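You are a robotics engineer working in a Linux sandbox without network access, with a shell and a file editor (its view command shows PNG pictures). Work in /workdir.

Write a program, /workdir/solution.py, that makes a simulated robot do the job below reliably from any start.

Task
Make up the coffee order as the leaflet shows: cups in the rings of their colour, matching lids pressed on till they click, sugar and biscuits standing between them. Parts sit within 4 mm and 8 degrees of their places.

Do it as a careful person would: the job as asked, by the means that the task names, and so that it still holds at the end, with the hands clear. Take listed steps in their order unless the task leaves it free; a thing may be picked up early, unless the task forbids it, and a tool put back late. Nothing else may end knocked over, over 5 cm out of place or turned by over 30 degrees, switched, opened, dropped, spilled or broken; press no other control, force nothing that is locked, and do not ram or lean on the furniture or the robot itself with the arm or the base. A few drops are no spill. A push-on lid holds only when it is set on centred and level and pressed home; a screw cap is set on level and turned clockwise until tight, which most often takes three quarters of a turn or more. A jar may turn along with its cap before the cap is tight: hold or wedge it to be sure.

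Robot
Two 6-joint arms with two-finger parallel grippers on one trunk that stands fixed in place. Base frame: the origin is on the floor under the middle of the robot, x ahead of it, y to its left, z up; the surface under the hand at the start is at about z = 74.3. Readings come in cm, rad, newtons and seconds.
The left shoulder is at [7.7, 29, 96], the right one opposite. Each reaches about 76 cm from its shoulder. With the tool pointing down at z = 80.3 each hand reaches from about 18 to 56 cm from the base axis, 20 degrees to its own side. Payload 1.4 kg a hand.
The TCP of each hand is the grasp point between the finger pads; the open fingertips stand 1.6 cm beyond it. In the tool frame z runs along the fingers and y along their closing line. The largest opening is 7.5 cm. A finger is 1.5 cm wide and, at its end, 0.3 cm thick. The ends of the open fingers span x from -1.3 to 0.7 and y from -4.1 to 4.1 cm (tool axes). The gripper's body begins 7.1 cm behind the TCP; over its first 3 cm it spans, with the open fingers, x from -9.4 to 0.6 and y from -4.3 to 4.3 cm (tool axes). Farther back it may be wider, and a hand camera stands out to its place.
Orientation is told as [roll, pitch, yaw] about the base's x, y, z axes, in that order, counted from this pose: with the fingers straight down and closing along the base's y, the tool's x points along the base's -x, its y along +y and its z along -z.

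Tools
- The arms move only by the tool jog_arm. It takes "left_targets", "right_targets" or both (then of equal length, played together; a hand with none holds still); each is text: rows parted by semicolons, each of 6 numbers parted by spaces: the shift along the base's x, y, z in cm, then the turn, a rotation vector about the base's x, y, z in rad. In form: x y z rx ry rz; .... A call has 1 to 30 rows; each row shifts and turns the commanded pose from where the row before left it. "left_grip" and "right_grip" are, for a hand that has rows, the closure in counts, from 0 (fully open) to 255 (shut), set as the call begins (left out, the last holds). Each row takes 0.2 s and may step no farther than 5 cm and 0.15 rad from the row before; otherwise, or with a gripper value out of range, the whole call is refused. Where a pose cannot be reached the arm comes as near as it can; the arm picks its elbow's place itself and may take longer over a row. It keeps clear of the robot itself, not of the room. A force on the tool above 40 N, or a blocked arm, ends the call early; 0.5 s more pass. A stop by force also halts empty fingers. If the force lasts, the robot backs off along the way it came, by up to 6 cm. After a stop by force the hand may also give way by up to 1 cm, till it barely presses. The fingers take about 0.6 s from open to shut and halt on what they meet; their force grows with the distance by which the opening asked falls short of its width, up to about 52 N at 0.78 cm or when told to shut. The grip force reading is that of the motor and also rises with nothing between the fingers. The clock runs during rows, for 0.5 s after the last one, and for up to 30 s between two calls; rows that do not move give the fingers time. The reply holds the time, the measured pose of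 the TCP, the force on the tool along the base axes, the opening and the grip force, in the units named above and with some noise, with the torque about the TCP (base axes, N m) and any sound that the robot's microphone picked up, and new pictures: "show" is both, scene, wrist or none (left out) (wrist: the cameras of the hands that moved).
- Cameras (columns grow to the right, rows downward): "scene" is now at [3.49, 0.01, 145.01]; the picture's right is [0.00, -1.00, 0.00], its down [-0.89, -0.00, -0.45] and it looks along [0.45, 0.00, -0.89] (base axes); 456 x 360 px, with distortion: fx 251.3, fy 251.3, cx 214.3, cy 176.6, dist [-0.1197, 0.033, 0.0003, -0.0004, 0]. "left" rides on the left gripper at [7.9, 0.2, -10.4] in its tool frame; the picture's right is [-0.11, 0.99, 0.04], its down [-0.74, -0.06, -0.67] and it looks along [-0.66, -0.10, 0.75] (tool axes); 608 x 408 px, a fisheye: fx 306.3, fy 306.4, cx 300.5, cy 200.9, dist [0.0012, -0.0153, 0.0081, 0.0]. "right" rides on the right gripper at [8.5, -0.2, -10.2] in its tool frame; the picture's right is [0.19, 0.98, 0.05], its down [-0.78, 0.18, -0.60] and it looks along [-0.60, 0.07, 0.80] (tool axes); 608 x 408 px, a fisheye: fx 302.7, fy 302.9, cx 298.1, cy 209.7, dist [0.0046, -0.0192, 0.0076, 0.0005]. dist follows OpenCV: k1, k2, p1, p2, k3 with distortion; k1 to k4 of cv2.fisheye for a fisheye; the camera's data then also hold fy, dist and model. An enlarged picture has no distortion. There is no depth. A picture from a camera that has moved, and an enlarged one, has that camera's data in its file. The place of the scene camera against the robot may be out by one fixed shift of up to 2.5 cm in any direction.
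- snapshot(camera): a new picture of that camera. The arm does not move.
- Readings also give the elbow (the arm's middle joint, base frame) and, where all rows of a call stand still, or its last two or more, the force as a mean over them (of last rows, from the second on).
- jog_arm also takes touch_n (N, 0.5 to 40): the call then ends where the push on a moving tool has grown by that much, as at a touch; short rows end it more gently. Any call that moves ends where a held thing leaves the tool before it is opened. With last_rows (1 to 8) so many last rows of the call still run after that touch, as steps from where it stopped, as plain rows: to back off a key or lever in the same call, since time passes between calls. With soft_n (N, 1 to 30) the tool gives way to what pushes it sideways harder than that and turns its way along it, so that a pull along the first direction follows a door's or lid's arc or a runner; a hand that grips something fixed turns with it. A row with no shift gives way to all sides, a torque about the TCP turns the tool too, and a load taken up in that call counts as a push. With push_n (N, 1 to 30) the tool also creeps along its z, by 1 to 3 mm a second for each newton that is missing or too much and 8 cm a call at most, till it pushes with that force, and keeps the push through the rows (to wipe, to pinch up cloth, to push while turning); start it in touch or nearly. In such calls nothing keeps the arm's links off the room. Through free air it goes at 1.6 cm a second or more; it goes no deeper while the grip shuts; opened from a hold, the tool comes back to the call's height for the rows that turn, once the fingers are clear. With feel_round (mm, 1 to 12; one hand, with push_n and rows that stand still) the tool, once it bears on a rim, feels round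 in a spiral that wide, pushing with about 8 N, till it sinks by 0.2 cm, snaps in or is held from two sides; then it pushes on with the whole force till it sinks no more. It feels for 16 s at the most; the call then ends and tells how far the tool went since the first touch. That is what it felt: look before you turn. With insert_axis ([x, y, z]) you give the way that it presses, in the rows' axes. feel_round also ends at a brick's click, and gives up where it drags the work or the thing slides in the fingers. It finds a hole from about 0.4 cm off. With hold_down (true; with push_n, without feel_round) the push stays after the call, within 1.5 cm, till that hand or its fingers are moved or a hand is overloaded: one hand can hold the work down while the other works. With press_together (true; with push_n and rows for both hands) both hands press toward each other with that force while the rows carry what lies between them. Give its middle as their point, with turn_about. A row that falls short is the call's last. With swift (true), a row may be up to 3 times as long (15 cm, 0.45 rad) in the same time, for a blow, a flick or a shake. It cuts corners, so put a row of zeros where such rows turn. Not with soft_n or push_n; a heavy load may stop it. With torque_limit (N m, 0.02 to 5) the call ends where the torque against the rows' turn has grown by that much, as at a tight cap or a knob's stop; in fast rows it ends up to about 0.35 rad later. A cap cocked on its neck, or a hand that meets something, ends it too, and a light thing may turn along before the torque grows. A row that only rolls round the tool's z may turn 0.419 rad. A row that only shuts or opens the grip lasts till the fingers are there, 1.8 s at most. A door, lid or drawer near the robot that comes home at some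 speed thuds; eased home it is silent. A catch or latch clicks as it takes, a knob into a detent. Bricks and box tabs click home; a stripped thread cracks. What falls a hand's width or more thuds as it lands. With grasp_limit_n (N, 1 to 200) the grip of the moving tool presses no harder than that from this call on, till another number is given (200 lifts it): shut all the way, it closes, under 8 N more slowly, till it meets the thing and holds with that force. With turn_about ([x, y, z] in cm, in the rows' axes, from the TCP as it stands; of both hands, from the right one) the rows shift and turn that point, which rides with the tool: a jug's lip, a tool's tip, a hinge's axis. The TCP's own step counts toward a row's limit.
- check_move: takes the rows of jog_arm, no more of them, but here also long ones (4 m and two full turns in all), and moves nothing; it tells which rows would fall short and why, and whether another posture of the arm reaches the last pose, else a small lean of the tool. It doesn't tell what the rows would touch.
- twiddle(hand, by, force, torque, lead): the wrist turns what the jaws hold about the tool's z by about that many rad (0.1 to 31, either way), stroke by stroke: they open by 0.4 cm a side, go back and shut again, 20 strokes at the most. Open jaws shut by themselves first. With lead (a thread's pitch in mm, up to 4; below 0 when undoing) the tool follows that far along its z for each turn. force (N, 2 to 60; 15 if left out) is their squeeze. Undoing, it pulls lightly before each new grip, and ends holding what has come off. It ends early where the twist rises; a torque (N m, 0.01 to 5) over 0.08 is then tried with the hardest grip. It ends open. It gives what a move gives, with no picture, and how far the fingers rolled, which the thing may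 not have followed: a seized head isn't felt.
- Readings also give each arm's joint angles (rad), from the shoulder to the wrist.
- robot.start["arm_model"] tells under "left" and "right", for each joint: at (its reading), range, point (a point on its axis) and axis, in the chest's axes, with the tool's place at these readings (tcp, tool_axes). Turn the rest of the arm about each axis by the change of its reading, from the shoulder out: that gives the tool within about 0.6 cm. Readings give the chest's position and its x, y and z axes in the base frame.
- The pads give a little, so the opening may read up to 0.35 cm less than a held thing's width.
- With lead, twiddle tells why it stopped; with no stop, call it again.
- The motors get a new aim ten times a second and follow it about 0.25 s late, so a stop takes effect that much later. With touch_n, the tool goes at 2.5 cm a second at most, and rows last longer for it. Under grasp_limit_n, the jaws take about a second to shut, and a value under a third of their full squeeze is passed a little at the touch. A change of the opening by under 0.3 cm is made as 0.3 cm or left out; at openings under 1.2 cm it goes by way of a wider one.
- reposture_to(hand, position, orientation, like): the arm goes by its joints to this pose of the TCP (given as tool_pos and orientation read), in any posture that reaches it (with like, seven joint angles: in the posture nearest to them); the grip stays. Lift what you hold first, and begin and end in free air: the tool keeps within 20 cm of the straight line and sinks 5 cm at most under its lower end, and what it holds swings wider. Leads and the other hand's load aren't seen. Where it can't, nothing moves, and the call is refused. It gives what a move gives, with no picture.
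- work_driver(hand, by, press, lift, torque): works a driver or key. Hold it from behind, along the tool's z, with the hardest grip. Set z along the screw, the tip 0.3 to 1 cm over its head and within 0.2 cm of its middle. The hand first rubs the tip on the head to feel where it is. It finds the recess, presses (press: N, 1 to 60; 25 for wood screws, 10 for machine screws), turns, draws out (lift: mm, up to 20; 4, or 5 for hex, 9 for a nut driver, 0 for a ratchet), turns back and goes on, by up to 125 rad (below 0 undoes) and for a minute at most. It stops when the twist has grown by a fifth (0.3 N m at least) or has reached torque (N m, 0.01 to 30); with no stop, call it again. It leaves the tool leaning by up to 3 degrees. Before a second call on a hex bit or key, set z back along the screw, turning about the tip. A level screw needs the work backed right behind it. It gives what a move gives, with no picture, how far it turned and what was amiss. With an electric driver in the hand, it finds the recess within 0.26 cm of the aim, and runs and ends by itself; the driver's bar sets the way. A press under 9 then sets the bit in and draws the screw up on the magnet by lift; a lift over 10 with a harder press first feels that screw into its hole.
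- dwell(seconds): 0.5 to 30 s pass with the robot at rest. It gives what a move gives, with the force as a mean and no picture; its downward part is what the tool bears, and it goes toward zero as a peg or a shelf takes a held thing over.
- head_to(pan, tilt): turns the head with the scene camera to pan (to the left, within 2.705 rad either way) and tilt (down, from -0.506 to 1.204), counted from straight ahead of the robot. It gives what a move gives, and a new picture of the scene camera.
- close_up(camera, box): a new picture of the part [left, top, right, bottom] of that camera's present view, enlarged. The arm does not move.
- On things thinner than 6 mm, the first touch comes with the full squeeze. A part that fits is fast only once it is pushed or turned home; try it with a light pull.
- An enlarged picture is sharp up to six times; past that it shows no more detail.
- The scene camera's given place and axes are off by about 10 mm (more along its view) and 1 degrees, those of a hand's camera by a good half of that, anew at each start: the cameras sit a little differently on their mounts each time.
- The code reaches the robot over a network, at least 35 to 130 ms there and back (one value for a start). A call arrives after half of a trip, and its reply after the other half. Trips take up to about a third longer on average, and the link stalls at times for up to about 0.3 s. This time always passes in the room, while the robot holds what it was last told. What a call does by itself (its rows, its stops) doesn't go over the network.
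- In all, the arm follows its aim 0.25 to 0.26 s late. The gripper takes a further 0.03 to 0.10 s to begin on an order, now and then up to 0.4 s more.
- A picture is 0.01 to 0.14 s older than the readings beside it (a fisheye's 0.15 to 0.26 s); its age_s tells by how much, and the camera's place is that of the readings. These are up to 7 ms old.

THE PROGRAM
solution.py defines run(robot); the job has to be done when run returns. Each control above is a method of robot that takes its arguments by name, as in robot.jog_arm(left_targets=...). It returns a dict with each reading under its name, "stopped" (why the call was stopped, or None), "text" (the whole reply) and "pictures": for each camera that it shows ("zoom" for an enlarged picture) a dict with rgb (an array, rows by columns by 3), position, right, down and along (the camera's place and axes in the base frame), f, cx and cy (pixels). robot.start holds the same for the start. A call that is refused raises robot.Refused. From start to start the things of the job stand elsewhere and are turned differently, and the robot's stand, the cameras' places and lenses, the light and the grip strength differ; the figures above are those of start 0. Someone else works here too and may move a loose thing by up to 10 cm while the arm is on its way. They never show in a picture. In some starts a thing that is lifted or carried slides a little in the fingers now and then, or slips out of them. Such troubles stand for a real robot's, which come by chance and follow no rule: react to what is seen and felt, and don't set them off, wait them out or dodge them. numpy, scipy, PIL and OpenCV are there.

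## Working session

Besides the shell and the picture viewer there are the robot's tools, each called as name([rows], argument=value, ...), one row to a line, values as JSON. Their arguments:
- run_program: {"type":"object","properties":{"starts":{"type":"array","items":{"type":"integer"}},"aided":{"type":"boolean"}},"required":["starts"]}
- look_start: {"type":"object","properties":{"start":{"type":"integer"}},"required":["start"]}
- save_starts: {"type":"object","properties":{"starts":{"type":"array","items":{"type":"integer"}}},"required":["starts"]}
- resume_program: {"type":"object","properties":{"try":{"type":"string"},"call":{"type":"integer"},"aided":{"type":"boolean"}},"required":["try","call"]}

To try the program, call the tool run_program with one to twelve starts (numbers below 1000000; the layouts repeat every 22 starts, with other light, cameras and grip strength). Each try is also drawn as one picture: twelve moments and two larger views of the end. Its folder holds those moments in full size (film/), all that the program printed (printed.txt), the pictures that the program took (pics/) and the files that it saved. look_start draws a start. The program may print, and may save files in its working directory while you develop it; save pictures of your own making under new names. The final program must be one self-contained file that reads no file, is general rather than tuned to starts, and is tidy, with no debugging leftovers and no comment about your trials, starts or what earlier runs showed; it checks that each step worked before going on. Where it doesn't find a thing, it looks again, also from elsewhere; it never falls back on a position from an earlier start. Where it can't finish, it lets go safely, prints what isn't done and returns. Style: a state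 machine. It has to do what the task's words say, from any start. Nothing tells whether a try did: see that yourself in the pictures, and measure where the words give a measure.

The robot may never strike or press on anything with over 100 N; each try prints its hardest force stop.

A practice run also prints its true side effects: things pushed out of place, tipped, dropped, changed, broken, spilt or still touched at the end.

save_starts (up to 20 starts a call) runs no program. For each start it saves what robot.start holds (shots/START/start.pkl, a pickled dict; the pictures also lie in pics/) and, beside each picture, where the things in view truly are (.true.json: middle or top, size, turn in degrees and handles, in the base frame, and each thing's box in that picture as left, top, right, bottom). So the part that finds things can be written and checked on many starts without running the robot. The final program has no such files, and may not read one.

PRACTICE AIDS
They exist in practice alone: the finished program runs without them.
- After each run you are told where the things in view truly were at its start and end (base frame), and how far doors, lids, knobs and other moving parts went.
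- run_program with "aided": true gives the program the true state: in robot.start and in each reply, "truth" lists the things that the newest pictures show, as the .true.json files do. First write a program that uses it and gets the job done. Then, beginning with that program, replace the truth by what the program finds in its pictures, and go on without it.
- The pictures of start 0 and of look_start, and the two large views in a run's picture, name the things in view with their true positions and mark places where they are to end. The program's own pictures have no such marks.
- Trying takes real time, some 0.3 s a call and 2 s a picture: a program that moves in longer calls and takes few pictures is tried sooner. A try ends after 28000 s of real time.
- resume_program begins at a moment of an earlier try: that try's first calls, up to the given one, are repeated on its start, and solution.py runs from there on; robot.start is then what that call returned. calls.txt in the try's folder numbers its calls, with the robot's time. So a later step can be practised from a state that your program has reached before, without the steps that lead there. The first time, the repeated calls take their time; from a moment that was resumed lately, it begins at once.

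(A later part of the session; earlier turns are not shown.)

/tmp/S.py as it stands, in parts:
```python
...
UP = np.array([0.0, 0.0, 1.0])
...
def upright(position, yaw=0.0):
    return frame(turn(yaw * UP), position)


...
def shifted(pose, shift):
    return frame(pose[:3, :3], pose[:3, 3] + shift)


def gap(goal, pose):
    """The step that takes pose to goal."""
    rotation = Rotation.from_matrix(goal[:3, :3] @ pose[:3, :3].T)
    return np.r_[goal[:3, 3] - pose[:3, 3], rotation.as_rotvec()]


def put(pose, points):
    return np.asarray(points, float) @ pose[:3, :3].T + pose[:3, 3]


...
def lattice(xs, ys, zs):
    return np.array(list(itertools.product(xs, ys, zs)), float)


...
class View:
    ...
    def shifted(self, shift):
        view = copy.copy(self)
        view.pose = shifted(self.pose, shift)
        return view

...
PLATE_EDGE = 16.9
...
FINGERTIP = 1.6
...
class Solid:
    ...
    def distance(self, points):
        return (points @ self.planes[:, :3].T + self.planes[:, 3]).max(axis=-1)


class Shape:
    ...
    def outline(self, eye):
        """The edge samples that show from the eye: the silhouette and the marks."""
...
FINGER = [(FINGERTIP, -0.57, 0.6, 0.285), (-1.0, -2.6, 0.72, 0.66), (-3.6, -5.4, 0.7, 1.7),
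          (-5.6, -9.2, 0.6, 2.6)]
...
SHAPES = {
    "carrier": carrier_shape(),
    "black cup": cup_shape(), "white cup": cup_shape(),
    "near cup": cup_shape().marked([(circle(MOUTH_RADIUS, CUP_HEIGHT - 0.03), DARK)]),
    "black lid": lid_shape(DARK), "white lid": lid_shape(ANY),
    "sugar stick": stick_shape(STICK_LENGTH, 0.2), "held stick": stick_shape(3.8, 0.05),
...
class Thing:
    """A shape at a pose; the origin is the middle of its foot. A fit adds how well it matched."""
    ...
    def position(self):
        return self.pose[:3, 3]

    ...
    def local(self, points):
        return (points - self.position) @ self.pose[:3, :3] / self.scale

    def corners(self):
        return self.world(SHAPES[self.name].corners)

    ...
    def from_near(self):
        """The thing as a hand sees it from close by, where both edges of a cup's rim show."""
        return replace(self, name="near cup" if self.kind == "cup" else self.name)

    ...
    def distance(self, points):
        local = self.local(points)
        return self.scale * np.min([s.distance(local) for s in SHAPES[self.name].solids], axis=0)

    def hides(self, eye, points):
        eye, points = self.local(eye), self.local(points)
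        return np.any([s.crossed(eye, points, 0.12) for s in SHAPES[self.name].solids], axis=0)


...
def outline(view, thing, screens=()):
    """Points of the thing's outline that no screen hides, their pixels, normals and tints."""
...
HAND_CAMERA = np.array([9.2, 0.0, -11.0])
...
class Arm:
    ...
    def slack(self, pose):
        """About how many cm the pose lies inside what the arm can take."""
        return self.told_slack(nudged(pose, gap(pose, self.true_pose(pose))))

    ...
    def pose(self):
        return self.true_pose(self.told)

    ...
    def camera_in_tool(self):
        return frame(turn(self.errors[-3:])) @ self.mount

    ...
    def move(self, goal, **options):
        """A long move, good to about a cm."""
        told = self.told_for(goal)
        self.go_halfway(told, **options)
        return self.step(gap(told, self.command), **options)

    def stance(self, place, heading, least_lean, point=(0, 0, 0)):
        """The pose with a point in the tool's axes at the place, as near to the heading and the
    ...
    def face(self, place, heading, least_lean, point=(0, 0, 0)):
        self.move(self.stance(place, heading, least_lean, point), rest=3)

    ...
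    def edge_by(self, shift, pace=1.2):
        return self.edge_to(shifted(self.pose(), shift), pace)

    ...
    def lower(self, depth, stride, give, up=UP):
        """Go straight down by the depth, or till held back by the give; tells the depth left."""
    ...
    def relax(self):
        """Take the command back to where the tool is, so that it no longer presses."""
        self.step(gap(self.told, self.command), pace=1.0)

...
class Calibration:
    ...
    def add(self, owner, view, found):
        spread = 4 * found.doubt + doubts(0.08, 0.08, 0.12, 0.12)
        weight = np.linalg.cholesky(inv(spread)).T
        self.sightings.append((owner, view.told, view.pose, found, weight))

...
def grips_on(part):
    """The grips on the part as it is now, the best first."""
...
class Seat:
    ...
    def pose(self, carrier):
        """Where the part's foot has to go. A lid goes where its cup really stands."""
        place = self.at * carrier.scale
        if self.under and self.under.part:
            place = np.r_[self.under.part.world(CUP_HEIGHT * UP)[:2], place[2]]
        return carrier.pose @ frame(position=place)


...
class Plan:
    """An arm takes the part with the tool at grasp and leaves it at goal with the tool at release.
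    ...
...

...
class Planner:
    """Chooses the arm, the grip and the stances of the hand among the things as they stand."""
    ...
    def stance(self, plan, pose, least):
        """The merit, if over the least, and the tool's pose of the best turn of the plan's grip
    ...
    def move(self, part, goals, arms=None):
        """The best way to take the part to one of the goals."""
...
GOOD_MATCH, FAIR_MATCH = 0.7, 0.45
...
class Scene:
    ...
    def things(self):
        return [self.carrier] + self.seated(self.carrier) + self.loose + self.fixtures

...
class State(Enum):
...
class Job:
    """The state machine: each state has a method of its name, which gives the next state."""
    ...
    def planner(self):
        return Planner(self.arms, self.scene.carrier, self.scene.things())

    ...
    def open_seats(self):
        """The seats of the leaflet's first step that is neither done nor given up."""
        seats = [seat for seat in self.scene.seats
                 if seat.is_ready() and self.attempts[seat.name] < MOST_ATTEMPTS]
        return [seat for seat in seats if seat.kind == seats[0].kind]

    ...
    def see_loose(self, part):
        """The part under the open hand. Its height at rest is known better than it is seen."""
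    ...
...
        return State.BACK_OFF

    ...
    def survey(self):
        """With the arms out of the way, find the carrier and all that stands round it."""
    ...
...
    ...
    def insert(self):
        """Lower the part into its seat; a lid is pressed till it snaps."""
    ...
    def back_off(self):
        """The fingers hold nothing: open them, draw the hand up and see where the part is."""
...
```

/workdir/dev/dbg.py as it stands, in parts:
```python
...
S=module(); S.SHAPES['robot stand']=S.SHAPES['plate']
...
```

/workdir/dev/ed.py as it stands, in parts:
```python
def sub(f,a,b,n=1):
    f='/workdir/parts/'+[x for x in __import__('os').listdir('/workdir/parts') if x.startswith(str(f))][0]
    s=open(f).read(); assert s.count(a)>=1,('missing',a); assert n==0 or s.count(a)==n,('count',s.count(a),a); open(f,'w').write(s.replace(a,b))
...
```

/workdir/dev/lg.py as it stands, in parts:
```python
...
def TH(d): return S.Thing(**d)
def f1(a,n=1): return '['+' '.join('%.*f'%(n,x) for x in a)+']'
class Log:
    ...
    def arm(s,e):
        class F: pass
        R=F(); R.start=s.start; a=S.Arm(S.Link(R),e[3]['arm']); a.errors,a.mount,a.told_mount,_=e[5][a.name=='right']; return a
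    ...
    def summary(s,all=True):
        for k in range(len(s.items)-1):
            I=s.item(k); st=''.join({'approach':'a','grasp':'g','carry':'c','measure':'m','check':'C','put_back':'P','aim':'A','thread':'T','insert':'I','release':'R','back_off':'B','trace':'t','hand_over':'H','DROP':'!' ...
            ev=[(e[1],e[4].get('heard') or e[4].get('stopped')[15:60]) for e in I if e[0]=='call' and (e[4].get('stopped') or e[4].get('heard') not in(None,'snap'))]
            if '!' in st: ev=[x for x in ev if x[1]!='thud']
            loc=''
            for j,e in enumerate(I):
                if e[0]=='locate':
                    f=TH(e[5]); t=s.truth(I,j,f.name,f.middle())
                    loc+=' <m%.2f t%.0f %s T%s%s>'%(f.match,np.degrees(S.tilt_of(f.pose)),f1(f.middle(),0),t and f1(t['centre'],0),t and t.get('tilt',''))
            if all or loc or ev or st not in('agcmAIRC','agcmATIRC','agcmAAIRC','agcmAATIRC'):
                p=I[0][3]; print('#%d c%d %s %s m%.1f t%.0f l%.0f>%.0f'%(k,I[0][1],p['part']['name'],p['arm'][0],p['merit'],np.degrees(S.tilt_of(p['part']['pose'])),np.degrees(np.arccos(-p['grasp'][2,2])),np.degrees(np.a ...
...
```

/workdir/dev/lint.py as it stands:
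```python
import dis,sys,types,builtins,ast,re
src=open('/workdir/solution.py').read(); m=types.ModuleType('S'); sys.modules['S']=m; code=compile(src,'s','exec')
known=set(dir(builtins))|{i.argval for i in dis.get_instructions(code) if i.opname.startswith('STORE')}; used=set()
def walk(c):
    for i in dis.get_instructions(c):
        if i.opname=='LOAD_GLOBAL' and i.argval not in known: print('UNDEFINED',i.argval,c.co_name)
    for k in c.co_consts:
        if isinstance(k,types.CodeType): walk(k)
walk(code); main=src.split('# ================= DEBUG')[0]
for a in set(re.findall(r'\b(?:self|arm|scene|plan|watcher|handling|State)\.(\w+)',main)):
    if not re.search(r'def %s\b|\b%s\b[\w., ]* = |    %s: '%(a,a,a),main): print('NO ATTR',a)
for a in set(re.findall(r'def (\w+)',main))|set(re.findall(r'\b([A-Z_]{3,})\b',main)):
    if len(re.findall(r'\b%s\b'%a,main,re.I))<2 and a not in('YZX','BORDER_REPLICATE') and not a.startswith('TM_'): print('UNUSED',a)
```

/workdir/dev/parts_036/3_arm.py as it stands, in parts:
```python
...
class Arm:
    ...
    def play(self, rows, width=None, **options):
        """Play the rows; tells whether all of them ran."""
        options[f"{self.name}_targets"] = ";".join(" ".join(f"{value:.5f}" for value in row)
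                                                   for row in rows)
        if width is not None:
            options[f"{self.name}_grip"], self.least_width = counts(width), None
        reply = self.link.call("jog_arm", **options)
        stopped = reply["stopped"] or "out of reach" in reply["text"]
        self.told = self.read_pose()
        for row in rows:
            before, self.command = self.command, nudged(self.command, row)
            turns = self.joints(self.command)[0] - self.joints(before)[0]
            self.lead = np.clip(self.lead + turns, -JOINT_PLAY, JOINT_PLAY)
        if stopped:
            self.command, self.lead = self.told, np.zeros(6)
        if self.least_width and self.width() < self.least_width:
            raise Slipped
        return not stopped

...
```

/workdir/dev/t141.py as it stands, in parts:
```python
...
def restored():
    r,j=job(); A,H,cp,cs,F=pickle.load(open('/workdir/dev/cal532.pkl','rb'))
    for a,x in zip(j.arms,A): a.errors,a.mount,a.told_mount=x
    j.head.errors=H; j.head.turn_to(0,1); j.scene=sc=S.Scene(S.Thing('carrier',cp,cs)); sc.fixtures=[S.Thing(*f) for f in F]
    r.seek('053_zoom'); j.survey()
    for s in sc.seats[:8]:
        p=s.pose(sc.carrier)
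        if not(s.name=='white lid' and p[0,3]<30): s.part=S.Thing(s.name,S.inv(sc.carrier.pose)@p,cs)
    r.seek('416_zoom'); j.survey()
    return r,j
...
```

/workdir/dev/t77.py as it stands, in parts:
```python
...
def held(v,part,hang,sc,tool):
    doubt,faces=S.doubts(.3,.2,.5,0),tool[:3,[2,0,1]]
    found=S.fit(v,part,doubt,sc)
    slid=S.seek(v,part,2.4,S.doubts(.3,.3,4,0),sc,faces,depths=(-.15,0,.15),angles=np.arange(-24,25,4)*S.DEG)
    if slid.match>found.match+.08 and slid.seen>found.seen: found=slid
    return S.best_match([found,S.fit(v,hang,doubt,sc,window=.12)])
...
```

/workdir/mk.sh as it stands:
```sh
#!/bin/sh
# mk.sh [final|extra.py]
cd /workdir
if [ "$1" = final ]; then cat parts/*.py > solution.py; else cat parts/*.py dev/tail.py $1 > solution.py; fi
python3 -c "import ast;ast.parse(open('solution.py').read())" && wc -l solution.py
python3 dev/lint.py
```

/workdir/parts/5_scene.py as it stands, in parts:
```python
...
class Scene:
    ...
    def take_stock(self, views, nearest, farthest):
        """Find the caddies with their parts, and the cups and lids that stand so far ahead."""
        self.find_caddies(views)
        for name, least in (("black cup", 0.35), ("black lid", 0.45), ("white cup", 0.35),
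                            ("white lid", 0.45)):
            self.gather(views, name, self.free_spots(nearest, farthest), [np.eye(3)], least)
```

View /workdir/v/b.png

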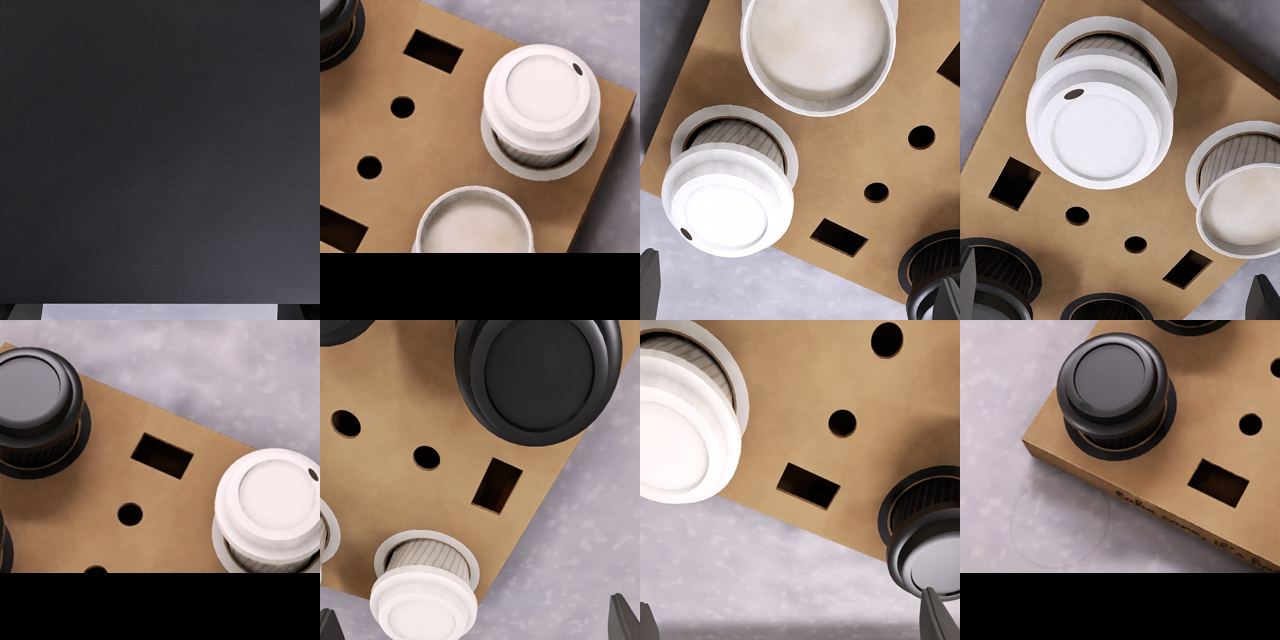

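```bash
cd /workdir/dev && export OMP_NUM_THREADS=1 && cat ed.py x8.py sm.py && rm -rf parts_036 && cp -r ../parts parts_036 && python - <<'E'
from ed import sub
sub(4,'''FINGER_ENDS = lattice(FINGER[0][1:3], (0,), (FINGERTIP,))
''','''FINGER_ENDS = lattice(FINGER[0][1:3], (0,), (FINGERTIP,))
PLATE = Thing("plate", np.eye(4))
''')
sub(4,'''    def way_up(self):
''','''    def is_blind(self):
        """Whether the robot's plate hides much of the part from the hand that is over it."""
        eye = put(self.grasp, HAND_CAMERA) + 2 * self.way_up()
        return PLATE.hides(eye, self.part.corners()).mean() > 0.4

    def way_up(self):
''')
sub(5,'''[Thing("plate", np.eye(4))]''','[PLATE]')
sub(6,'''    APPROACH = auto()
''','''    PEEK = auto()
    APPROACH = auto()
''')
sub(6,'AT_WORK = (State.APPROACH,','AT_WORK = (State.PEEK, State.APPROACH,')
sub(6,'''            self.visits.clear()
            return State.APPROACH
        for state''','''            self.visits.clear()
            return State.PEEK if self.plan.is_blind() else State.APPROACH
        for state''')
sub(6,'''    def approach(self):
        """Come down over the part with open fingers, steering by pictures of it."""
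''','''    def peek(self):
        """The hand won't see the part from above, so it measures its place from ahead."""
        plan, part = self.plan, self.plan.part
        plan.arm.face((PLATE_EDGE + 9, part.position[1], self.scene.table + 14), 0, -24)
        found = self.see_loose(part.from_near())
        if found.match < FAIR_MATCH:
            return self.not_there()
        part.pose, plan.grasp = found.pose, found.pose @ inv(part.pose) @ plan.grasp
        return State.APPROACH

    def approach(self):
        """Come down over the part with open fingers, steering by pictures if they can show it."""
''')
sub(6,'''            found = self.see_loose(part)
            if found.match < FAIR_MATCH:
                self.scene.mistaken.append(plan.part)
                return State.BACK_OFF
            part, plan.grasp = found, found.pose @ inv(part.pose) @ plan.grasp
''','''            if not self.visits[State.PEEK]:
                found = self.see_loose(part)
                if found.match < FAIR_MATCH:
                    return self.not_there()
                part, plan.grasp = found, found.pose @ inv(part.pose) @ plan.grasp
''')
sub(6,'''    def withdraw(self):
''','''    def not_there(self):
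        """The hand doesn't see the part where it was thought to be."""
        self.scene.mistaken.append(self.plan.part)
        return State.BACK_OFF

    def withdraw(self):
''')
E
cat > t142.py <<'E'
from t141 import *
r,j=restored(); sc=j.scene; arms=j.arms; a=arms[1]; base=list(sc.loose)
for name in ('white lid','white cup'):
  print(name)
  for x in (24,23,22,21,20,19,18,17,16):
    row=[]
    for y in range(-10,-50,-5):
        part=S.Thing(name,S.upright((x,y,sc.table)),sc.carrier.scale); sc.loose=[part]
        P=S.Planner(arms,sc.carrier,[part,S.PLATE]); best=(-9,None)
        for grip in S.grips_on(part):
            m,t=P.stance(S.Plan(grip.merit,a,part,grip),part.pose,max(-3,best[0]))
            if m>best[0]: best=(m,t)
        m,t=best
        if t is None: row.append('-'); continue
        pl=S.Plan(m,a,part,None,t); hid=S.PLATE.hides(S.put(t,S.HAND_CAMERA)+2*pl.way_up(),part.corners()).mean()
        post=a.stance((S.PLATE_EDGE+9,y,sc.table+14),0,-24); v=a.lens; v.pose=post@a.camera_in_tool()
        vis=len(S.outline(v,part,[S.PLATE])[0])/len(S.SHAPES[name].outline(part.local(v.pose[:3,3])))
        row.append('%4.1f h%.1f l%2.0f v%.1f'%(m,hid,np.degrees(np.arccos(-post[2,2])),vis))
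    print(x,'|'.join(row))
E
python t142.py
```

```text
def sub(f,a,b,n=1):
    f='/workdir/parts/'+[x for x in __import__('os').listdir('/workdir/parts') if x.startswith(str(f))][0]
    s=open(f).read(); assert s.count(a)>=1,('missing',a); assert n==0 or s.count(a)==n,('count',s.count(a),a); open(f,'w').write(s.replace(a,b))
def span(f,a,b,new):
    f='/workdir/parts/'+[x for x in __import__('os').listdir('/workdir/parts') if x.startswith(str(f))][0]
    s=open(f).read(); i=s.index(a); j=s.index(b,i+1) if b else len(s); open(f,'w').write(s[:i]+new+s[j:])

# ---- practice only: scatter of small steps
def run(robot):
    _R[0] = _Robot(robot); link = Link(robot); out = []
    for arm in [Arm(link, name) for name in ("left", "right")]:
        name = arm.name
        for stride, n, rest, dwell in ((.2, 1, 0, 0), (.2, 1, 0, 1), (.2, 1, 1, 0), (.2, 1, 3, 0), (.1, 1, 0, 0), (.4, 1, 0, 0), (.2, 4, 0, 0), (0, 1, 0, 0), (0, 4, 0, 0)):
            arm.move(frame(tool_axes(-0.5 * arm.side, 25 * DEG), (42, 14 * arm.side, 102)))
            arm.edge_by(-2 * UP); arm.edge_by(-1 * UP); rec = []
            for i in range(24):
                arm.play([np.r_[0, 0, -stride / n, 0, 0, 0]] * n + [np.zeros(6)] * rest)
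                p = arm.read_pose(); q = p
                if dwell:
                    link.call("dwell", seconds=1.5); q = arm.read_pose()
                else: time.sleep(0.0)
                rec.append((arm.command, p, q, link.readings["t"]))
            out.append((name, stride, n, rest, dwell, rec))
        arm.park()
    pickle.dump(out, open("steps.pkl", "wb"))
from lg import *
for d in sorted(glob.glob('/workdir/runs/%03d_start*'%int(sys.argv[1]))):
    r=d.split('/')[-1].replace('_start',':')
    if len(sys.argv)>2 and r.split(':')[1] not in sys.argv[2:]: continue
    print('==',r); Log(r).summary(False)
white lid
24  1.4 h0.0 l24 v1.0| 1.3 h0.0 l24 v1.0| 1.3 h0.0 l24 v1.0| 1.0 h0.0 l24 v1.0| 1.0 h0.0 l24 v1.0| 1.1 h0.0 l24 v1.0| 1.3 h0.0 l24 v1.0| 1.4 h0.0 l24 v1.0
23  1.3 h0.0 l24 v1.0| 1.1 h0.0 l24 v1.0| 1.0 h0.1 l24 v1.0| 1.0 h0.0 l24 v1.0| 1.0 h0.0 l24 v1.0| 1.0 h0.0 l24 v1.0| 1.0 h0.0 l24 v1.0| 1.2 h0.0 l24 v1.0
22  1.0 h0.0 l24 v1.0| 1.0 h0.5 l24 v1.0| 1.0 h0.5 l24 v1.0| 1.0 h0.4 l24 v1.0| 1.0 h0.4 l24 v1.0| 1.0 h0.5 l24 v1.0| 1.0 h0.1 l24 v1.0| 1.0 h0.0 l24 v1.0
21  1.0 h0.8 l24 v1.0| 1.0 h0.9 l24 v1.0| 1.0 h0.8 l24 v1.0| 1.0 h0.7 l24 v1.0| 0.7 h0.1 l24 v1.0| 1.0 h0.8 l24 v1.0| 1.0 h0.7 l24 v1.0| 1.0 h0.0 l24 v1.0
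20  1.0 h1.0 l24 v1.0| 1.0 h1.0 l24 v1.0| 1.0 h1.0 l24 v1.0| 0.9 h1.0 l24 v1.0| 0.5 h0.3 l24 v1.0| 1.0 h1.0 l24 v1.0| 1.0 h1.0 l24 v1.0| 1.0 h0.0 l24 v1.0
19  1.0 h1.0 l24 v1.0| 1.0 h1.0 l24 v1.0| 1.0 h1.0 l24 v1.0| 0.6 h1.0 l24 v1.0| 0.5 h0.6 l24 v1.0| 0.8 h1.0 l24 v1.0| 1.0 h1.0 l24 v1.0| 1.0 h0.1 l24 v1.0
18  1.0 h1.0 l24 v0.8| 1.0 h1.0 l24 v0.8| 1.0 h1.0 l24 v0.8| 0.2 h0.6 l24 v0.8| 0.2 h0.6 l24 v0.8| 0.7 h1.0 l24 v0.8| 1.0 h1.0 l24 v0.8| 1.0 h0.7 l24 v1.0
17  0.7 h1.0 l24 v0.7| 0.7 h1.0 l24 v0.7| 0.7 h1.0 l24 v0.7| 0.2 h1.0 l24 v0.7| 0.0 h0.6 l24 v0.7| 0.4 h1.0 l24 v0.7| 0.7 h1.0 l24 v0.7| 1.0 h1.0 l24 v0.9
16  0.4 h1.0 l24 v0.6| 0.4 h1.0 l24 v0.6| 0.4 h1.0 l24 v0.6| 0.0 h1.0 l24 v0.6|-0.3 h1.0 l24 v0.6| 0.2 h1.0 l24 v0.6| 0.4 h1.0 l24 v0.6| 1.0 h1.0 l24 v0.9
white cup
24  1.6 h0.0 l24 v1.0| 1.6 h0.0 l24 v1.0| 1.6 h0.1 l24 v1.0| 1.6 h0.1 l24 v1.0| 1.6 h0.0 l24 v1.0| 1.6 h0.1 l24 v1.0| 1.6 h0.1 l24 v1.0| 1.6 h0.0 l24 v1.0
23  1.6 h0.4 l24 v1.0| 1.6 h0.4 l24 v1.0| 1.6 h0.5 l24 v1.0| 1.6 h0.4 l24 v1.0| 1.2 h0.0 l24 v1.0| 1.6 h0.5 l24 v1.0| 1.6 h0.5 l24 v1.0| 1.6 h0.1 l24 v1.0
22  1.6 h0.6 l24 v1.0| 1.6 h0.6 l24 v1.0| 1.6 h0.6 l24 v1.0| 1.2 h0.3 l24 v1.0| 1.0 h0.0 l24 v1.0| 1.2 h0.4 l24 v1.0| 1.6 h0.7 l24 v1.0| 1.6 h0.2 l24 v1.0
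21  1.5 h0.9 l24 v1.0| 1.6 h0.9 l24 v1.0| 1.2 h0.6 l24 v1.0| 1.0 h0.3 l24 v1.0| 0.7 h0.1 l24 v1.0| 1.2 h0.6 l24 v1.0| 1.6 h0.9 l24 v1.0| 1.6 h0.7 l24 v1.0
20  1.4 h1.0 l24 v1.0| 1.4 h1.0 l24 v1.0| 1.2 h0.7 l24 v1.0| 0.7 h0.4 l24 v1.0| 0.5 h0.2 l24 v1.0| 1.0 h0.6 l24 v1.0| 1.4 h1.0 l24 v1.0| 1.6 h0.9 l24 v1.0
19  1.2 h1.0 l24 v0.8| 1.2 h1.0 l24 v0.8| 1.0 h1.0 l24 v0.8| 0.4 h0.5 l24 v0.8| 0.2 h0.4 l24 v0.8| 0.6 h0.6 l24 v0.8| 1.2 h1.0 l24 v0.8| 1.2 h0.6 l24 v0.9
18  0.5 h0.7 l24 v0.6| 0.5 h0.7 l24 v0.6| 0.5 h0.7 l24 v0.6| 0.2 h0.6 l24 v0.6| 0.0 h0.4 l24 v0.6| 0.2 h0.6 l24 v0.6| 0.5 h0.7 l24 v0.6| 1.2 h0.8 l24 v0.9
17 -0.4 h0.6 l24 v0.5|-0.4 h0.6 l24 v0.5|-0.4 h0.6 l24 v0.5|-0.4 h0.6 l24 v0.5|-0.4 h0.6 l24 v0.5|-0.4 h0.6 l24 v0.5|-0.2 h1.0 l24 v0.5| 1.2 h1.0 l24 v0.8
16 -1.8 h0.8 l24 v0.5|-1.8 h0.8 l24 v0.5|-1.8 h0.8 l24 v0.5|-1.8 h0.8 l24 v0.5|-1.8 h0.8 l24 v0.5|-1.8 h0.8 l24 v0.5|-0.6 h0.8 l24 v0.5| 1.1 h0.8 l24 v0.6
```

```bash
cd /workdir/dev && export OMP_NUM_THREADS=1 && cat > t143.py <<'E'
from t141 import *
r,j=restored(); sc=j.scene
for dx,h,l in ((9,14,-24),(11,14,-24),(13,14,-24),(9,14,-30),(11,14,-30),(13,14,-30),(11,13,-36),(13,13,-36)):
    o=[]
    for a in j.arms:
      for y in (3,12,28,39):
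        y*=a.side; post=a.stance((S.PLATE_EDGE+dx,y,sc.table+h),0,l); v=a.lens; v.pose=post@a.camera_in_tool(); s='l%2.0f s%.1f'%(np.degrees(np.arccos(-post[2,2])),a.slack(post))
        for name,x in (('white lid',16.5),('white cup',18.5)):
            part=S.Thing(name,S.upright((x,y,sc.table)),1)
            s+=' %.1f'%(len(S.outline(v,part,[S.PLATE])[0])/len(S.SHAPES[name].outline(part.local(v.pose[:3,3]))))
        o.append(s)
    print(dx,h,l,'|'.join(o))
E
python t143.py
```

```text
9 14 -24 l24 s1.2 0.6 0.7|l24 s2.2 0.6 0.7|l24 s2.7 0.6 0.7|l24 s2.7 0.6 0.7|l24 s2.2 0.6 0.7|l24 s3.1 0.6 0.7|l24 s3.4 0.6 0.7|l24 s3.4 0.6 0.7
11 14 -24 l21 s1.1 0.6 0.7|l24 s1.7 0.7 0.7|l24 s2.3 0.7 0.7|l24 s2.2 0.7 0.7|l24 s1.6 0.7 0.7|l24 s2.6 0.7 0.7|l24 s3.1 0.7 0.7|l24 s3.0 0.7 0.7
13 14 -24 l18 s1.1 0.3 0.5|l24 s1.1 0.5 0.6|l24 s1.9 0.5 0.6|l24 s1.7 0.5 0.6|l21 s1.5 0.6 0.7|l24 s2.1 0.7 0.7|l24 s2.6 0.7 0.7|l24 s2.5 0.7 0.7
9 14 -30 l24 s1.2 0.6 0.7|l30 s1.1 0.7 0.7|l30 s1.7 0.7 0.7|l30 s1.6 0.7 0.7|l30 s1.1 0.7 0.7|l30 s2.0 0.7 0.7|l30 s2.5 0.7 0.7|l30 s2.4 0.7 0.7
11 14 -30 l21 s1.1 0.6 0.7|l27 s1.1 0.7 0.7|l30 s1.2 0.8 0.8|l30 s1.1 0.8 0.8|l24 s1.6 0.7 0.7|l30 s1.5 0.8 0.8|l30 s2.0 0.8 0.8|l30 s1.9 0.8 0.8
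13 14 -30 l18 s1.1 0.3 0.5|l24 s1.1 0.5 0.6|l27 s1.3 0.6 0.7|l27 s1.1 0.6 0.7|l21 s1.5 0.6 0.7|l27 s1.4 0.8 0.8|l30 s1.5 0.8 0.8|l30 s1.3 0.8 0.8
11 13 -36 l21 s1.5 0.6 0.6|l27 s1.5 0.8 0.8|l33 s1.1 0.8 0.8|l30 s1.5 0.8 0.8|l27 s1.4 0.8 0.8|l33 s1.3 0.8 0.8|l36 s1.4 0.8 0.8|l36 s1.2 0.8 0.8
13 13 -36 l18 s1.5 0.3 0.5|l24 s1.5 0.5 0.6|l30 s1.1 0.7 0.7|l27 s1.5 0.6 0.7|l24 s1.3 0.6 0.7|l30 s1.2 0.9 0.8|l33 s1.3 1.0 0.8|l33 s1.1 1.0 0.8
```

```bash
cd /workdir/dev && python - <<'E'
from ed import sub
sub(6,'(PLATE_EDGE + 9, part.position[1], self.scene.table + 14), 0, -24)','(PLATE_EDGE + 10, part.position[1], self.scene.table + 14), 0, -30)')
E
cat > x9.py <<'E'

# ---- practice only: first set cups and lids down by the plate
def _stage(j, part, x, y):
    sc = j.scene; goal = upright((x, y, sc.table))
    if min(t.distance(goal[:3, 3] + UP) for t in sc.things() if t is not part and t.kind != "plate") < 5.5: return False
    plan = j.planner().move(part, [goal])
    if plan.merit <= 0.1: return False
    back = max(0, PLATE_EDGE + 5 - x)
    plan.goal, plan.release = shifted(plan.goal, (back, 0, 0)), shifted(plan.release, (back, 0, 0))
    if min(t.distance(plan.goal[:3, 3] + UP) for t in sc.things() if t is not part and t.kind != "plate") < 5.0: return False
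    j.plan, j.held = plan, None; j.visits.clear(); st = State.APPROACH
    try:
        while st in (State.APPROACH, State.GRASP, State.CARRY, State.MEASURE, State.AIM):
            j.visits[st] += 1; st = getattr(j, st.name.lower())()
        if st is State.INSERT:
            a = plan.arm; a.edge_by(0.8 * UP); a.edge_by((-back, 0, 0)); plan.goal = goal
            j.insert(); a.relax(); a.grip(plan.grip.opening); a.edge_by(-8 * a.pose()[:3, 2]); j.withdraw()
            print("staged", part.name, round(x, 1), round(y, 1), end="; ")
        else: j.back_off()
    except Slipped: j.back_off()
    j.survey(); return True
_sv = Job.survey; _ch = Job.choose; _staged = set()
def _choose(j):
    seats = j.open_seats(); kind = seats[0].kind if seats else None
    if kind not in ("cup", "lid"): return State.FINISH
    if kind not in _staged:
        _staged.add(kind); rng = np.random.default_rng(int(1e4 * j.scene.table) + len(_staged))
        for side in (1, -1):
            parts = [t for t in j.scene.loose if t.kind == kind and t.position[1] * side > 0 and t.position[0] > 23]
            for _ in range(40 if parts else 0):
                x = rng.uniform(18, 22.5) if kind == "cup" else rng.uniform(16.3, 22)
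                if _stage(j, min(parts, key=lambda t: t.position[0]), x, side * rng.uniform(8, 42)): break
        j.visits.clear()
    return _ch(j)
Job.choose = _choose
E
cd .. && ./mk.sh dev/x9.py
```

```text
2349 solution.py
NO ATTR mean
UNUSED MORPH_CLOSE
UNUSED MORPH_OPEN
UNUSED INTER_LINEAR
UNUSED ZYZ
```

run_program(starts=[440,441,442,443,444,445], aided=true)

```text
start 440: the program ran to its end; ended at 853 s after 515 calls; force stops 0; side effects: none; picture: runs/038_start440/film.png
truly, at the start (base frame, cm): cup carrier middle [36.4, -2.5, 75.8], turned -16.0 degrees; black piccolo cup middle [26.2, 21.5, 77.4], turned -111.0 degrees; black piccolo cup middle [38.2, 18.6, 77.4], turned -131.0 degrees; white piccolo cup middle [30.1, -21.4, 77.4], turned -76.0 degrees; white piccolo cup middle [40.7, -23.2, 77.4], turned -111.0 degrees; wrapped biscuit middle [55.5, 23.0, 78.6], turned 103.0 degrees; sugar stick middle [54.1, 29.0, 78.7]; wrapped biscuit middle [54.0, -27.8, 78.6], turned 73.0 degrees; sugar stick middle [53.1, -33.9, 78.7]; black piccolo lid middle [34.5, 34.2, 75.1], turned -78.0 degrees; black piccolo lid middle [45.3, 30.6, 75.1], turned -50.0 degrees; white piccolo lid middle [25.1, -34.5, 75.1], turned -20.0 degrees; white piccolo lid middle [36.5, -37.2, 75.1], turned 7.0 degrees; sugar caddy middle [54.8, 25.8, 75.6], turned -77.0 degrees; sugar caddy middle [53.6, -30.7, 75.6], turned -99.0 degrees; leaflet middle [67.3, -2.8, 87.7], turned -99.0 degrees
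truly, at the end (base frame, cm): cup carrier middle [36.6, -2.6, 75.8], turned -15.0 degrees; black piccolo cup middle [27.7, -5.0, 77.9], turned 172.0 degrees; black piccolo cup middle [30.2, 4.0, 77.9], turned -179.0 degrees; white piccolo cup middle [45.5, -0.1, 77.9], turned -75.0 degrees; white piccolo cup middle [43.2, -9.2, 77.9], turned -89.0 degrees; wrapped biscuit middle [55.5, 23.0, 78.6], turned 103.0 degrees; sugar stick middle [54.1, 29.0, 78.7]; wrapped biscuit middle [54.0, -27.8, 78.6], turned 73.0 degrees; sugar stick middle [53.1, -33.9, 78.7]; black piccolo lid middle [27.7, -5.0, 81.3], turned -178.0 degrees; black piccolo lid middle [30.2, 4.0, 81.3], turned -105.0 degrees; white piccolo lid middle [45.5, -0.1, 81.3], turned -82.0 degrees; white piccolo lid middle [43.2, -9.2, 81.3], turned 51.0 degrees; sugar caddy middle [53.6, -30.7, 75.6], turned -99.0 degrees
staged black cup 22.0 21.0; staged white cup 22.4 -19.5; staged white lid 20.0 -18.1; Not done: sugar stick, sugar stick, biscuit, biscuit
calls 515 views 163 real 1252 cpu 96

start 441: the program ran to its end; ended at 1420 s after 728 calls; force stops 0; side effects: order cup on the floor; order lid on the floor; picture: runs/038_start441/film.png
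truly, at the start (base frame, cm): cup carrier middle [46.8, 9.0, 74.6], turned -96.0 degrees; black piccolo cup middle [32.0, 23.4, 76.1], turned -79.0 degrees; black piccolo cup middle [46.7, 28.8, 76.1], turned -94.0 degrees; white piccolo cup middle [32.3, -15.5, 76.1], turned -87.0 degrees; white piccolo cup middle [39.5, -18.3, 76.1], turned -111.0 degrees; wrapped biscuit middle [60.5, 31.5, 77.1], turned 132.0 degrees; sugar stick middle [56.6, 35.7, 77.2]; wrapped biscuit middle [61.7, -10.7, 77.1], turned 96.0 degrees; sugar stick middle [62.3, -16.3, 77.2]; black piccolo lid middle [32.7, 36.3, 73.9], turned -48.0 degrees; black piccolo lid middle [46.5, 38.5, 73.9], turned -71.0 degrees; white piccolo lid middle [40.4, -27.8, 73.9], turned -25.0 degrees; white piccolo lid middle [50.1, -28.4, 73.9], turned 67.0 degrees; sugar caddy middle [62.0, -13.3, 74.4], turned -84.0 degrees; sugar caddy middle [58.7, 33.4, 74.4], turned -48.0 degrees
truly, at the end (base frame, cm): cup carrier middle [47.0, 8.9, 74.6], turned -96.0 degrees; black piccolo cup middle [52.1, 15.7, 76.5], turned -147.0 degrees; black piccolo cup middle [43.6, 16.6, 76.5], turned -120.0 degrees; white piccolo cup middle [20.4, -28.6, 2.1], turned -107.0 degrees; white piccolo cup middle [42.1, 2.2, 76.5], turned -96.0 degrees; wrapped biscuit middle [60.5, 31.5, 77.1], turned 132.0 degrees; sugar stick middle [56.6, 35.7, 77.2]; wrapped biscuit middle [61.7, -10.7, 77.1], turned 96.0 degrees; sugar stick middle [62.3, -16.3, 77.2]; black piccolo lid middle [52.1, 15.7, 79.7], turned 1.0 degrees; black piccolo lid middle [43.6, 16.6, 79.7], turned -107.0 degrees; white piccolo lid middle [18.7, -20.2, -0.1], turned -16.0 degrees; white piccolo lid middle [42.1, 2.2, 79.7], turned 101.0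 degrees
staged black cup 20.0 41.1; staged white cup 20.5 -28.4; staged black lid 19.9 39.2; staged white lid 18.7 -20.2; Not done: white cup, white lid, sugar stick, sugar stick, biscuit, biscuit
calls 728 views 266 real 2054 cpu 350

start 442: the program ran to its end; ended at 1694 s after 677 calls; force stops 0; side effects: order cup on the floor; order cup on the floor; picture: runs/038_start442/film.png
truly, at the start (base frame, cm): cup carrier middle [41.7, 6.3, 74.6], turned 90.0 degrees; black piccolo cup middle [30.7, 27.8, 76.1], turned 67.0 degrees; black piccolo cup middle [45.8, 25.5, 76.1], turned -69.0 degrees; white piccolo cup middle [40.6, -13.7, 76.1], turned -80.0 degrees; white piccolo cup middle [49.0, -13.6, 76.1], turned -92.0 degrees; wrapped biscuit middle [58.5, 28.5, 77.1], turned 115.0 degrees; sugar stick middle [56.2, 33.6, 77.2]; wrapped biscuit middle [63.5, -13.1, 77.1], turned 88.0 degrees; sugar stick middle [63.3, -18.7, 77.2]; black piccolo lid middle [33.1, 39.9, 74.0], turned -65.0 degrees; black piccolo lid middle [51.1, 45.0, 74.0], turned -62.0 degrees; white piccolo lid middle [40.9, -24.9, 74.0], turned -52.0 degrees; white piccolo lid middle [55.6, -27.4, 74.0], turned 100.0 degrees
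truly, at the end (base frame, cm): cup carrier middle [41.9, 6.2, 74.6], turned 90.0 degrees; black piccolo cup middle [37.7, -1.0, 76.5], turned -101.0 degrees; white piccolo cup middle [26.4, -35.8, 1.7], turned -90.0 degrees; white piccolo cup middle [37.7, 13.4, 76.5], turned -52.0 degrees; wrapped biscuit middle [58.5, 28.5, 77.1], turned 115.0 degrees; sugar stick middle [56.2, 33.6, 77.2]; wrapped biscuit middle [63.5, -13.1, 77.1], turned 88.0 degrees; sugar stick middle [63.3, -18.7, 77.2]; black piccolo lid middle [21.4, 20.4, 74.0], turned -54.0 degrees; black piccolo lid middle [37.7, -1.0, 79.6], turned -118.0 degrees; white piccolo lid middle [37.7, 13.4, 79.6], turned 153.0 degrees
staged black cup 19.0 19.2; staged white cup 21.4 -35.8; staged black lid 20.9 20.1; staged white lid 17.7 -10.5; Not done: white cup, black cup, white lid, black lid, sugar stick, sugar stick, biscuit, biscuit
calls 677 views 252 real 2585 cpu 617

start 443: the program ran to its end; ended at 1644 s after 694 calls; force stops 0; side effects: order lid on the floor; order cup on the floor; order lid on the floor; picture: runs/038_start443/film.png
truly, at the start (base frame, cm): cup carrier middle [42.6, 0.1, 75.3], turned -175.0 degrees; black piccolo cup middle [36.1, 23.3, 76.8], turned -85.0 degrees; black piccolo cup middle [59.6, 15.6, 76.8], turned -60.0 degrees; white piccolo cup middle [31.6, -16.5, 76.8], turned -106.0 degrees; white piccolo cup middle [43.8, -19.2, 76.8], turned -37.0 degrees; wrapped biscuit middle [64.9, 26.1, 77.9], turned 86.0 degrees; sugar stick middle [65.1, 31.8, 78.0]; wrapped biscuit middle [66.2, -17.5, 77.9], turned 66.0 degrees; sugar stick middle [63.8, -22.7, 78.0]; black piccolo lid middle [41.4, 37.2, 74.6], turned 138.0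 degrees; black piccolo lid middle [50.1, 27.3, 74.6], turned -92.0 degrees; white piccolo lid middle [39.4, -34.4, 74.6], turned -22.0 degrees; white piccolo lid middle [56.0, -32.3, 74.6], turned 60.0 degrees; sugar caddy middle [65.0, 28.8, 75.1], turned -92.0 degrees
truly, at the end (base frame, cm): cup carrier middle [42.7, 0.1, 75.3], turned -176.0 degrees; black piccolo cup middle [49.9, 5.0, 77.2], turned -73.0 degrees; black piccolo cup middle [50.4, -3.8, 77.2], turned -86.0 degrees; white piccolo cup middle [22.7, -15.5, 2.8], turned 108.0 degrees; white piccolo cup middle [35.6, -5.0, 77.2], turned -15.0 degrees; wrapped biscuit middle [64.9, 26.1, 77.9], turned 86.0 degrees; sugar stick middle [65.1, 31.8, 78.0]; wrapped biscuit middle [66.2, -17.5, 77.9], turned 66.0 degrees; sugar stick middle [63.8, -22.7, 78.0]; black piccolo lid middle [20.0, 24.1, 0.6], turned 155.0 degrees; black piccolo lid middle [49.9, 5.0, 80.5], turned -120.0 degrees; white piccolo lid middle [17.3, -38.1, 0.6], turned -20.0 degrees; white piccolo lid middle [35.6, -5.0, 80.5], turned 99.0 degrees
staged white cup 20.2 -32.3; staged black lid 21.4 22.7; staged white lid 21.4 -37.2; Not done: white cup, black lid, white lid, sugar stick, sugar stick, biscuit, biscuit
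calls 694 views 276 real 2385 cpu 581

start 444: the program ran to its end; ended at 854 s after 544 calls; force stops 0; side effects: none; picture: runs/038_start444/film.png
truly, at the start (base frame, cm): cup carrier middle [33.3, 2.5, 75.9], turned -115.0 degrees; black piccolo cup middle [31.3, 21.9, 77.5], turned -101.0 degrees; black piccolo cup middle [39.0, 22.6, 77.5], turned -105.0 degrees; white piccolo cup middle [24.7, -18.9, 77.5], turned 180.0 degrees; white piccolo cup middle [49.6, -16.5, 77.5], turned -111.0 degrees; wrapped biscuit middle [52.6, 22.5, 78.6], turned 108.0 degrees; sugar stick middle [50.6, 28.1, 78.7]; wrapped biscuit middle [52.8, -26.4, 78.6], turned 111.0 degrees; sugar stick middle [54.8, -31.9, 78.7]; black piccolo lid middle [31.3, 34.6, 75.2], turned -51.0 degrees; black piccolo lid middle [42.8, 34.0, 75.2], turned -155.0 degrees; white piccolo lid middle [23.8, -35.2, 75.2], turned 24.0 degrees; white piccolo lid middle [38.3, -27.7, 75.2], turned -6.0 degrees; sugar caddy middle [51.7, 25.1, 75.7], turned -70.0 degrees; sugar caddy middle [53.8, -29.0, 75.7], turned -69.0 degrees; leaflet middle [66.1, -1.1, 86.8], turned -88.0 degrees
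truly, at the end (base frame, cm): cup carrier middle [33.5, 2.5, 75.9], turned -115.0 degrees; black piccolo cup middle [32.7, 11.5, 77.9], turned -116.0 degrees; black piccolo cup middle [41.1, 7.5, 77.9], turned -130.0 degrees; white piccolo cup middle [26.0, -2.6, 77.9], turned -142.0 degrees; white piccolo cup middle [34.5, -6.6, 77.9], turned -89.0 degrees; wrapped biscuit middle [52.6, 22.5, 78.6], turned 108.0 degrees; sugar stick middle [50.6, 28.1, 78.7]; wrapped biscuit middle [52.8, -26.4, 78.6], turned 111.0 degrees; sugar stick middle [54.8, -31.9, 78.7]; black piccolo lid middle [32.7, 11.5, 81.3], turned -156.0 degrees; black piccolo lid middle [41.1, 7.5, 81.3], turned 170.0 degrees; white piccolo lid middle [26.0, -2.6, 81.3], turned 23.0 degrees; white piccolo lid middle [34.5, -6.6, 81.3], turned 31.0 degrees
staged black cup 21.2 25.0; staged white cup 20.8 -14.4; staged black lid 21.8 28.6; staged white lid 19.2 -12.9; Not done: sugar stick, sugar stick, biscuit, biscuit
calls 544 views 167 real 1261 cpu 103

start 445: the program ran to its end; ended at 1409 s after 552 calls; force stops 0; side effects: order cup on the floor; order cup on the floor; picture: runs/038_start445/film.png
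truly, at the start (base frame, cm): cup carrier middle [46.0, 8.2, 75.1], turned 92.0 degrees; black piccolo cup middle [28.5, 25.2, 76.6], turned -66.0 degrees; black piccolo cup middle [36.9, 26.6, 76.6], turned -77.0 degrees; white piccolo cup middle [40.6, -18.8, 76.6], turned -69.0 degrees; white piccolo cup middle [50.0, -12.4, 76.6], turned -80.0 degrees; wrapped biscuit middle [61.6, 31.4, 77.7], turned 80.0 degrees; sugar stick middle [62.6, 37.1, 77.8]; wrapped biscuit middle [59.8, -23.6, 77.7], turned 107.0 degrees; sugar stick middle [61.4, -29.1, 77.8]; black piccolo lid middle [31.6, 39.0, 74.4], turned -94.0 degrees; black piccolo lid middle [48.5, 27.6, 74.4], turned -22.0 degrees; white piccolo lid middle [35.7, -28.1, 74.4], turned 22.0 degrees; white piccolo lid middle [51.4, -27.0, 74.4], turned 50.0 degrees; sugar caddy middle [62.1, 34.1, 74.9], turned -100.0 degrees; sugar caddy middle [60.5, -26.2, 74.9], turned -73.0 degrees; leaflet middle [75.4, 7.0, 86.2], turned -92.0 degrees
truly, at the end (base frame, cm): cup carrier middle [46.3, 8.4, 75.1], turned 92.0 degrees; black piccolo cup middle [42.2, 0.8, 77.0], turned -127.0 degrees; white piccolo cup middle [19.2, -23.6, 2.6], turned -151.0 degrees; white piccolo cup middle [41.8, 15.7, 77.0], turned -41.0 degrees; wrapped biscuit middle [61.6, 31.4, 77.7], turned 80.0 degrees; sugar stick middle [62.6, 37.1, 77.8]; wrapped biscuit middle [59.8, -23.6, 77.7], turned 107.0 degrees; sugar stick middle [61.4, -29.1, 77.8]; black piccolo lid middle [21.2, 28.0, 74.4], turned -74.0 degrees; black piccolo lid middle [42.2, 0.8, 80.2], turned -59.0 degrees; white piccolo lid middle [41.8, 15.7, 80.2], turned 102.0 degrees
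staged black cup 18.9 38.8; staged white cup 18.8 -24.5; staged black lid 20.9 27.2; staged white lid 16.5 -12.2; Not done: white cup, black cup, white lid, black lid, sugar stick, sugar stick, biscuit, biscuit
calls 552 views 202 real 2180 cpu 486
```

```bash
cd /workdir/dev && export OMP_NUM_THREADS=1 && cat > t144.py <<'E'
from lg import *
for d in sorted(glob.glob('/workdir/runs/%03d_start*'%int(sys.argv[1]))):
    r=d.split('/')[-1].replace('_start',':'); g=Log(r); print('==',r)
    st=None; seq=''; 
    for i,e in enumerate(g.L):
        if e[0]=='state':
            st=e
            if e[2]=='peek':
                f=next(x for x in g.L[i:] if x[0]=='seek'); t=TH(f[5]); s=''; ev=[]; held=None
                for j in range(i+1,len(g.L)):
                    x=g.L[j]
                    if x[0]=='state':
                        if x[2]=='survey': break
                        s+=x[2][0].upper() if x[2] in('aim','insert','release','check','back_off','put_back') else x[2][0]; cur=x[2]
                    if x[0]=='call' and (x[4].get('stopped') or 'out of reach' in x[4].get('text','') or x[4].get('heard') not in(None,'snap')): ev.append((x[1],cur,x[4].get('heard'),str(x[4].get('stopped'))[:50]))
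                    if x[0]=='fit' and s[-1:]=='g' and held is None: held=S.gap(x[5]['pose'],x[3]['pose'])[:3],x[5]['match']
                p=e[3]
                print('  peek c%d v%d %s %s m%.1f l%.0f at %s moved %s match %.2f'%(e[1],f[1],t.name,p['arm'],p['merit'],np.degrees(np.arccos(-p['grasp'][2,2])),f1(t.position[:2]),f1(t.position-f[3]['pose'][:3,3],2),t.match),s,ev or '',held and (f1(held[0],2),'%.2f'%held[1]))
        elif e[0]=='call' and e[4].get('heard') and 'thud' in str(e[4]['heard']):
            p=st[3]; print('  thud c%d in %s, %s, seat %s, release at %s'%(e[1],st[2],p['part']['name'],p['seat'] is not None,f1(p['release'][:2,3])), {k:v for k,v in e[3].items() if 'targets' not in k})
E
python t144.py 38
```

```text
== 038:440
  peek c157 v57 near cup left m1.6 l10 at [21.8 21.0] moved [-0.23 0.05 0.25] match 1.00 agcmAIRC  ('[0.17 0.07 -0.03]', '1.00')
  peek c245 v87 near cup right m1.2 l15 at [22.2 -19.4] moved [-0.46 0.02 0.23] match 1.00 agcmAIRC  ('[0.30 0.02 -0.11]', '0.96')
  peek c467 v152 white lid left m1.0 l0 at [20.3 -18.1] moved [0.02 -0.12 0.01] match 1.00 agcmAIRC  ('[-0.02 0.00 0.05]', '0.95')
== 038:441
  thud c104 in insert, white cup, seat False, release at [21.9 -28.4] {'right_grip': 0}
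  peek c217 v81 near cup left m1.2 l0 at [19.8 41.2] moved [-0.57 -0.21 0.17] match 0.60 agcmAAAIRC  ('[0.30 0.10 -0.01]', '0.97')
  peek c382 v147 near cup left m0.5 l18 at [19.0 10.4] moved [1.45 -1.38 -0.00] match 0.26 B  None
  thud c588 in insert, white lid, seat False, release at [22.5 -20.1] {'right_grip': 52}
== 038:442
  thud c72 in insert, black cup, seat False, release at [21.8 19.2] {'left_grip': 0}
  thud c107 in insert, white cup, seat False, release at [21.8 -35.8] {'right_grip': 0}
  thud c578 in insert, white lid, seat False, release at [22.5 -10.5] {'right_grip': 56}
== 038:443
  thud c79 in insert, white cup, seat False, release at [21.9 -32.3] {'right_grip': 0}
  thud c505 in insert, black lid, seat False, release at [22.2 22.9] {'left_grip': 51}
  thud c539 in insert, white lid, seat False, release at [22.3 -37.2] {'right_grip': 51}
== 038:444
  peek c160 v57 near cup right m1.6 l10 at [20.5 -14.3] moved [-0.43 -0.06 0.19] match 0.88 agcmAIRC  ('[0.44 0.02 -0.30]', '0.90')
  peek c249 v87 near cup left m1.2 l0 at [21.0 25.0] moved [-0.43 -0.00 0.19] match 0.69 agcmAIRC  ('[0.18 0.08 -0.08]', '0.98')
  peek c498 v156 white lid left m1.0 l6 at [19.4 -13.0] moved [0.07 -0.13 0.09] match 1.00 agcmAIRC  ('[-0.01 -0.04 -0.22]', '0.69')
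== 038:445
  thud c70 in insert, black cup, seat False, release at [21.8 38.8] {'left_grip': 0}
  thud c105 in insert, white cup, seat False, release at [21.9 -24.5] {'right_grip': 0}
  thud c447 in insert, white lid, seat False, release at [22.5 -12.2] {'right_grip': 53}
```

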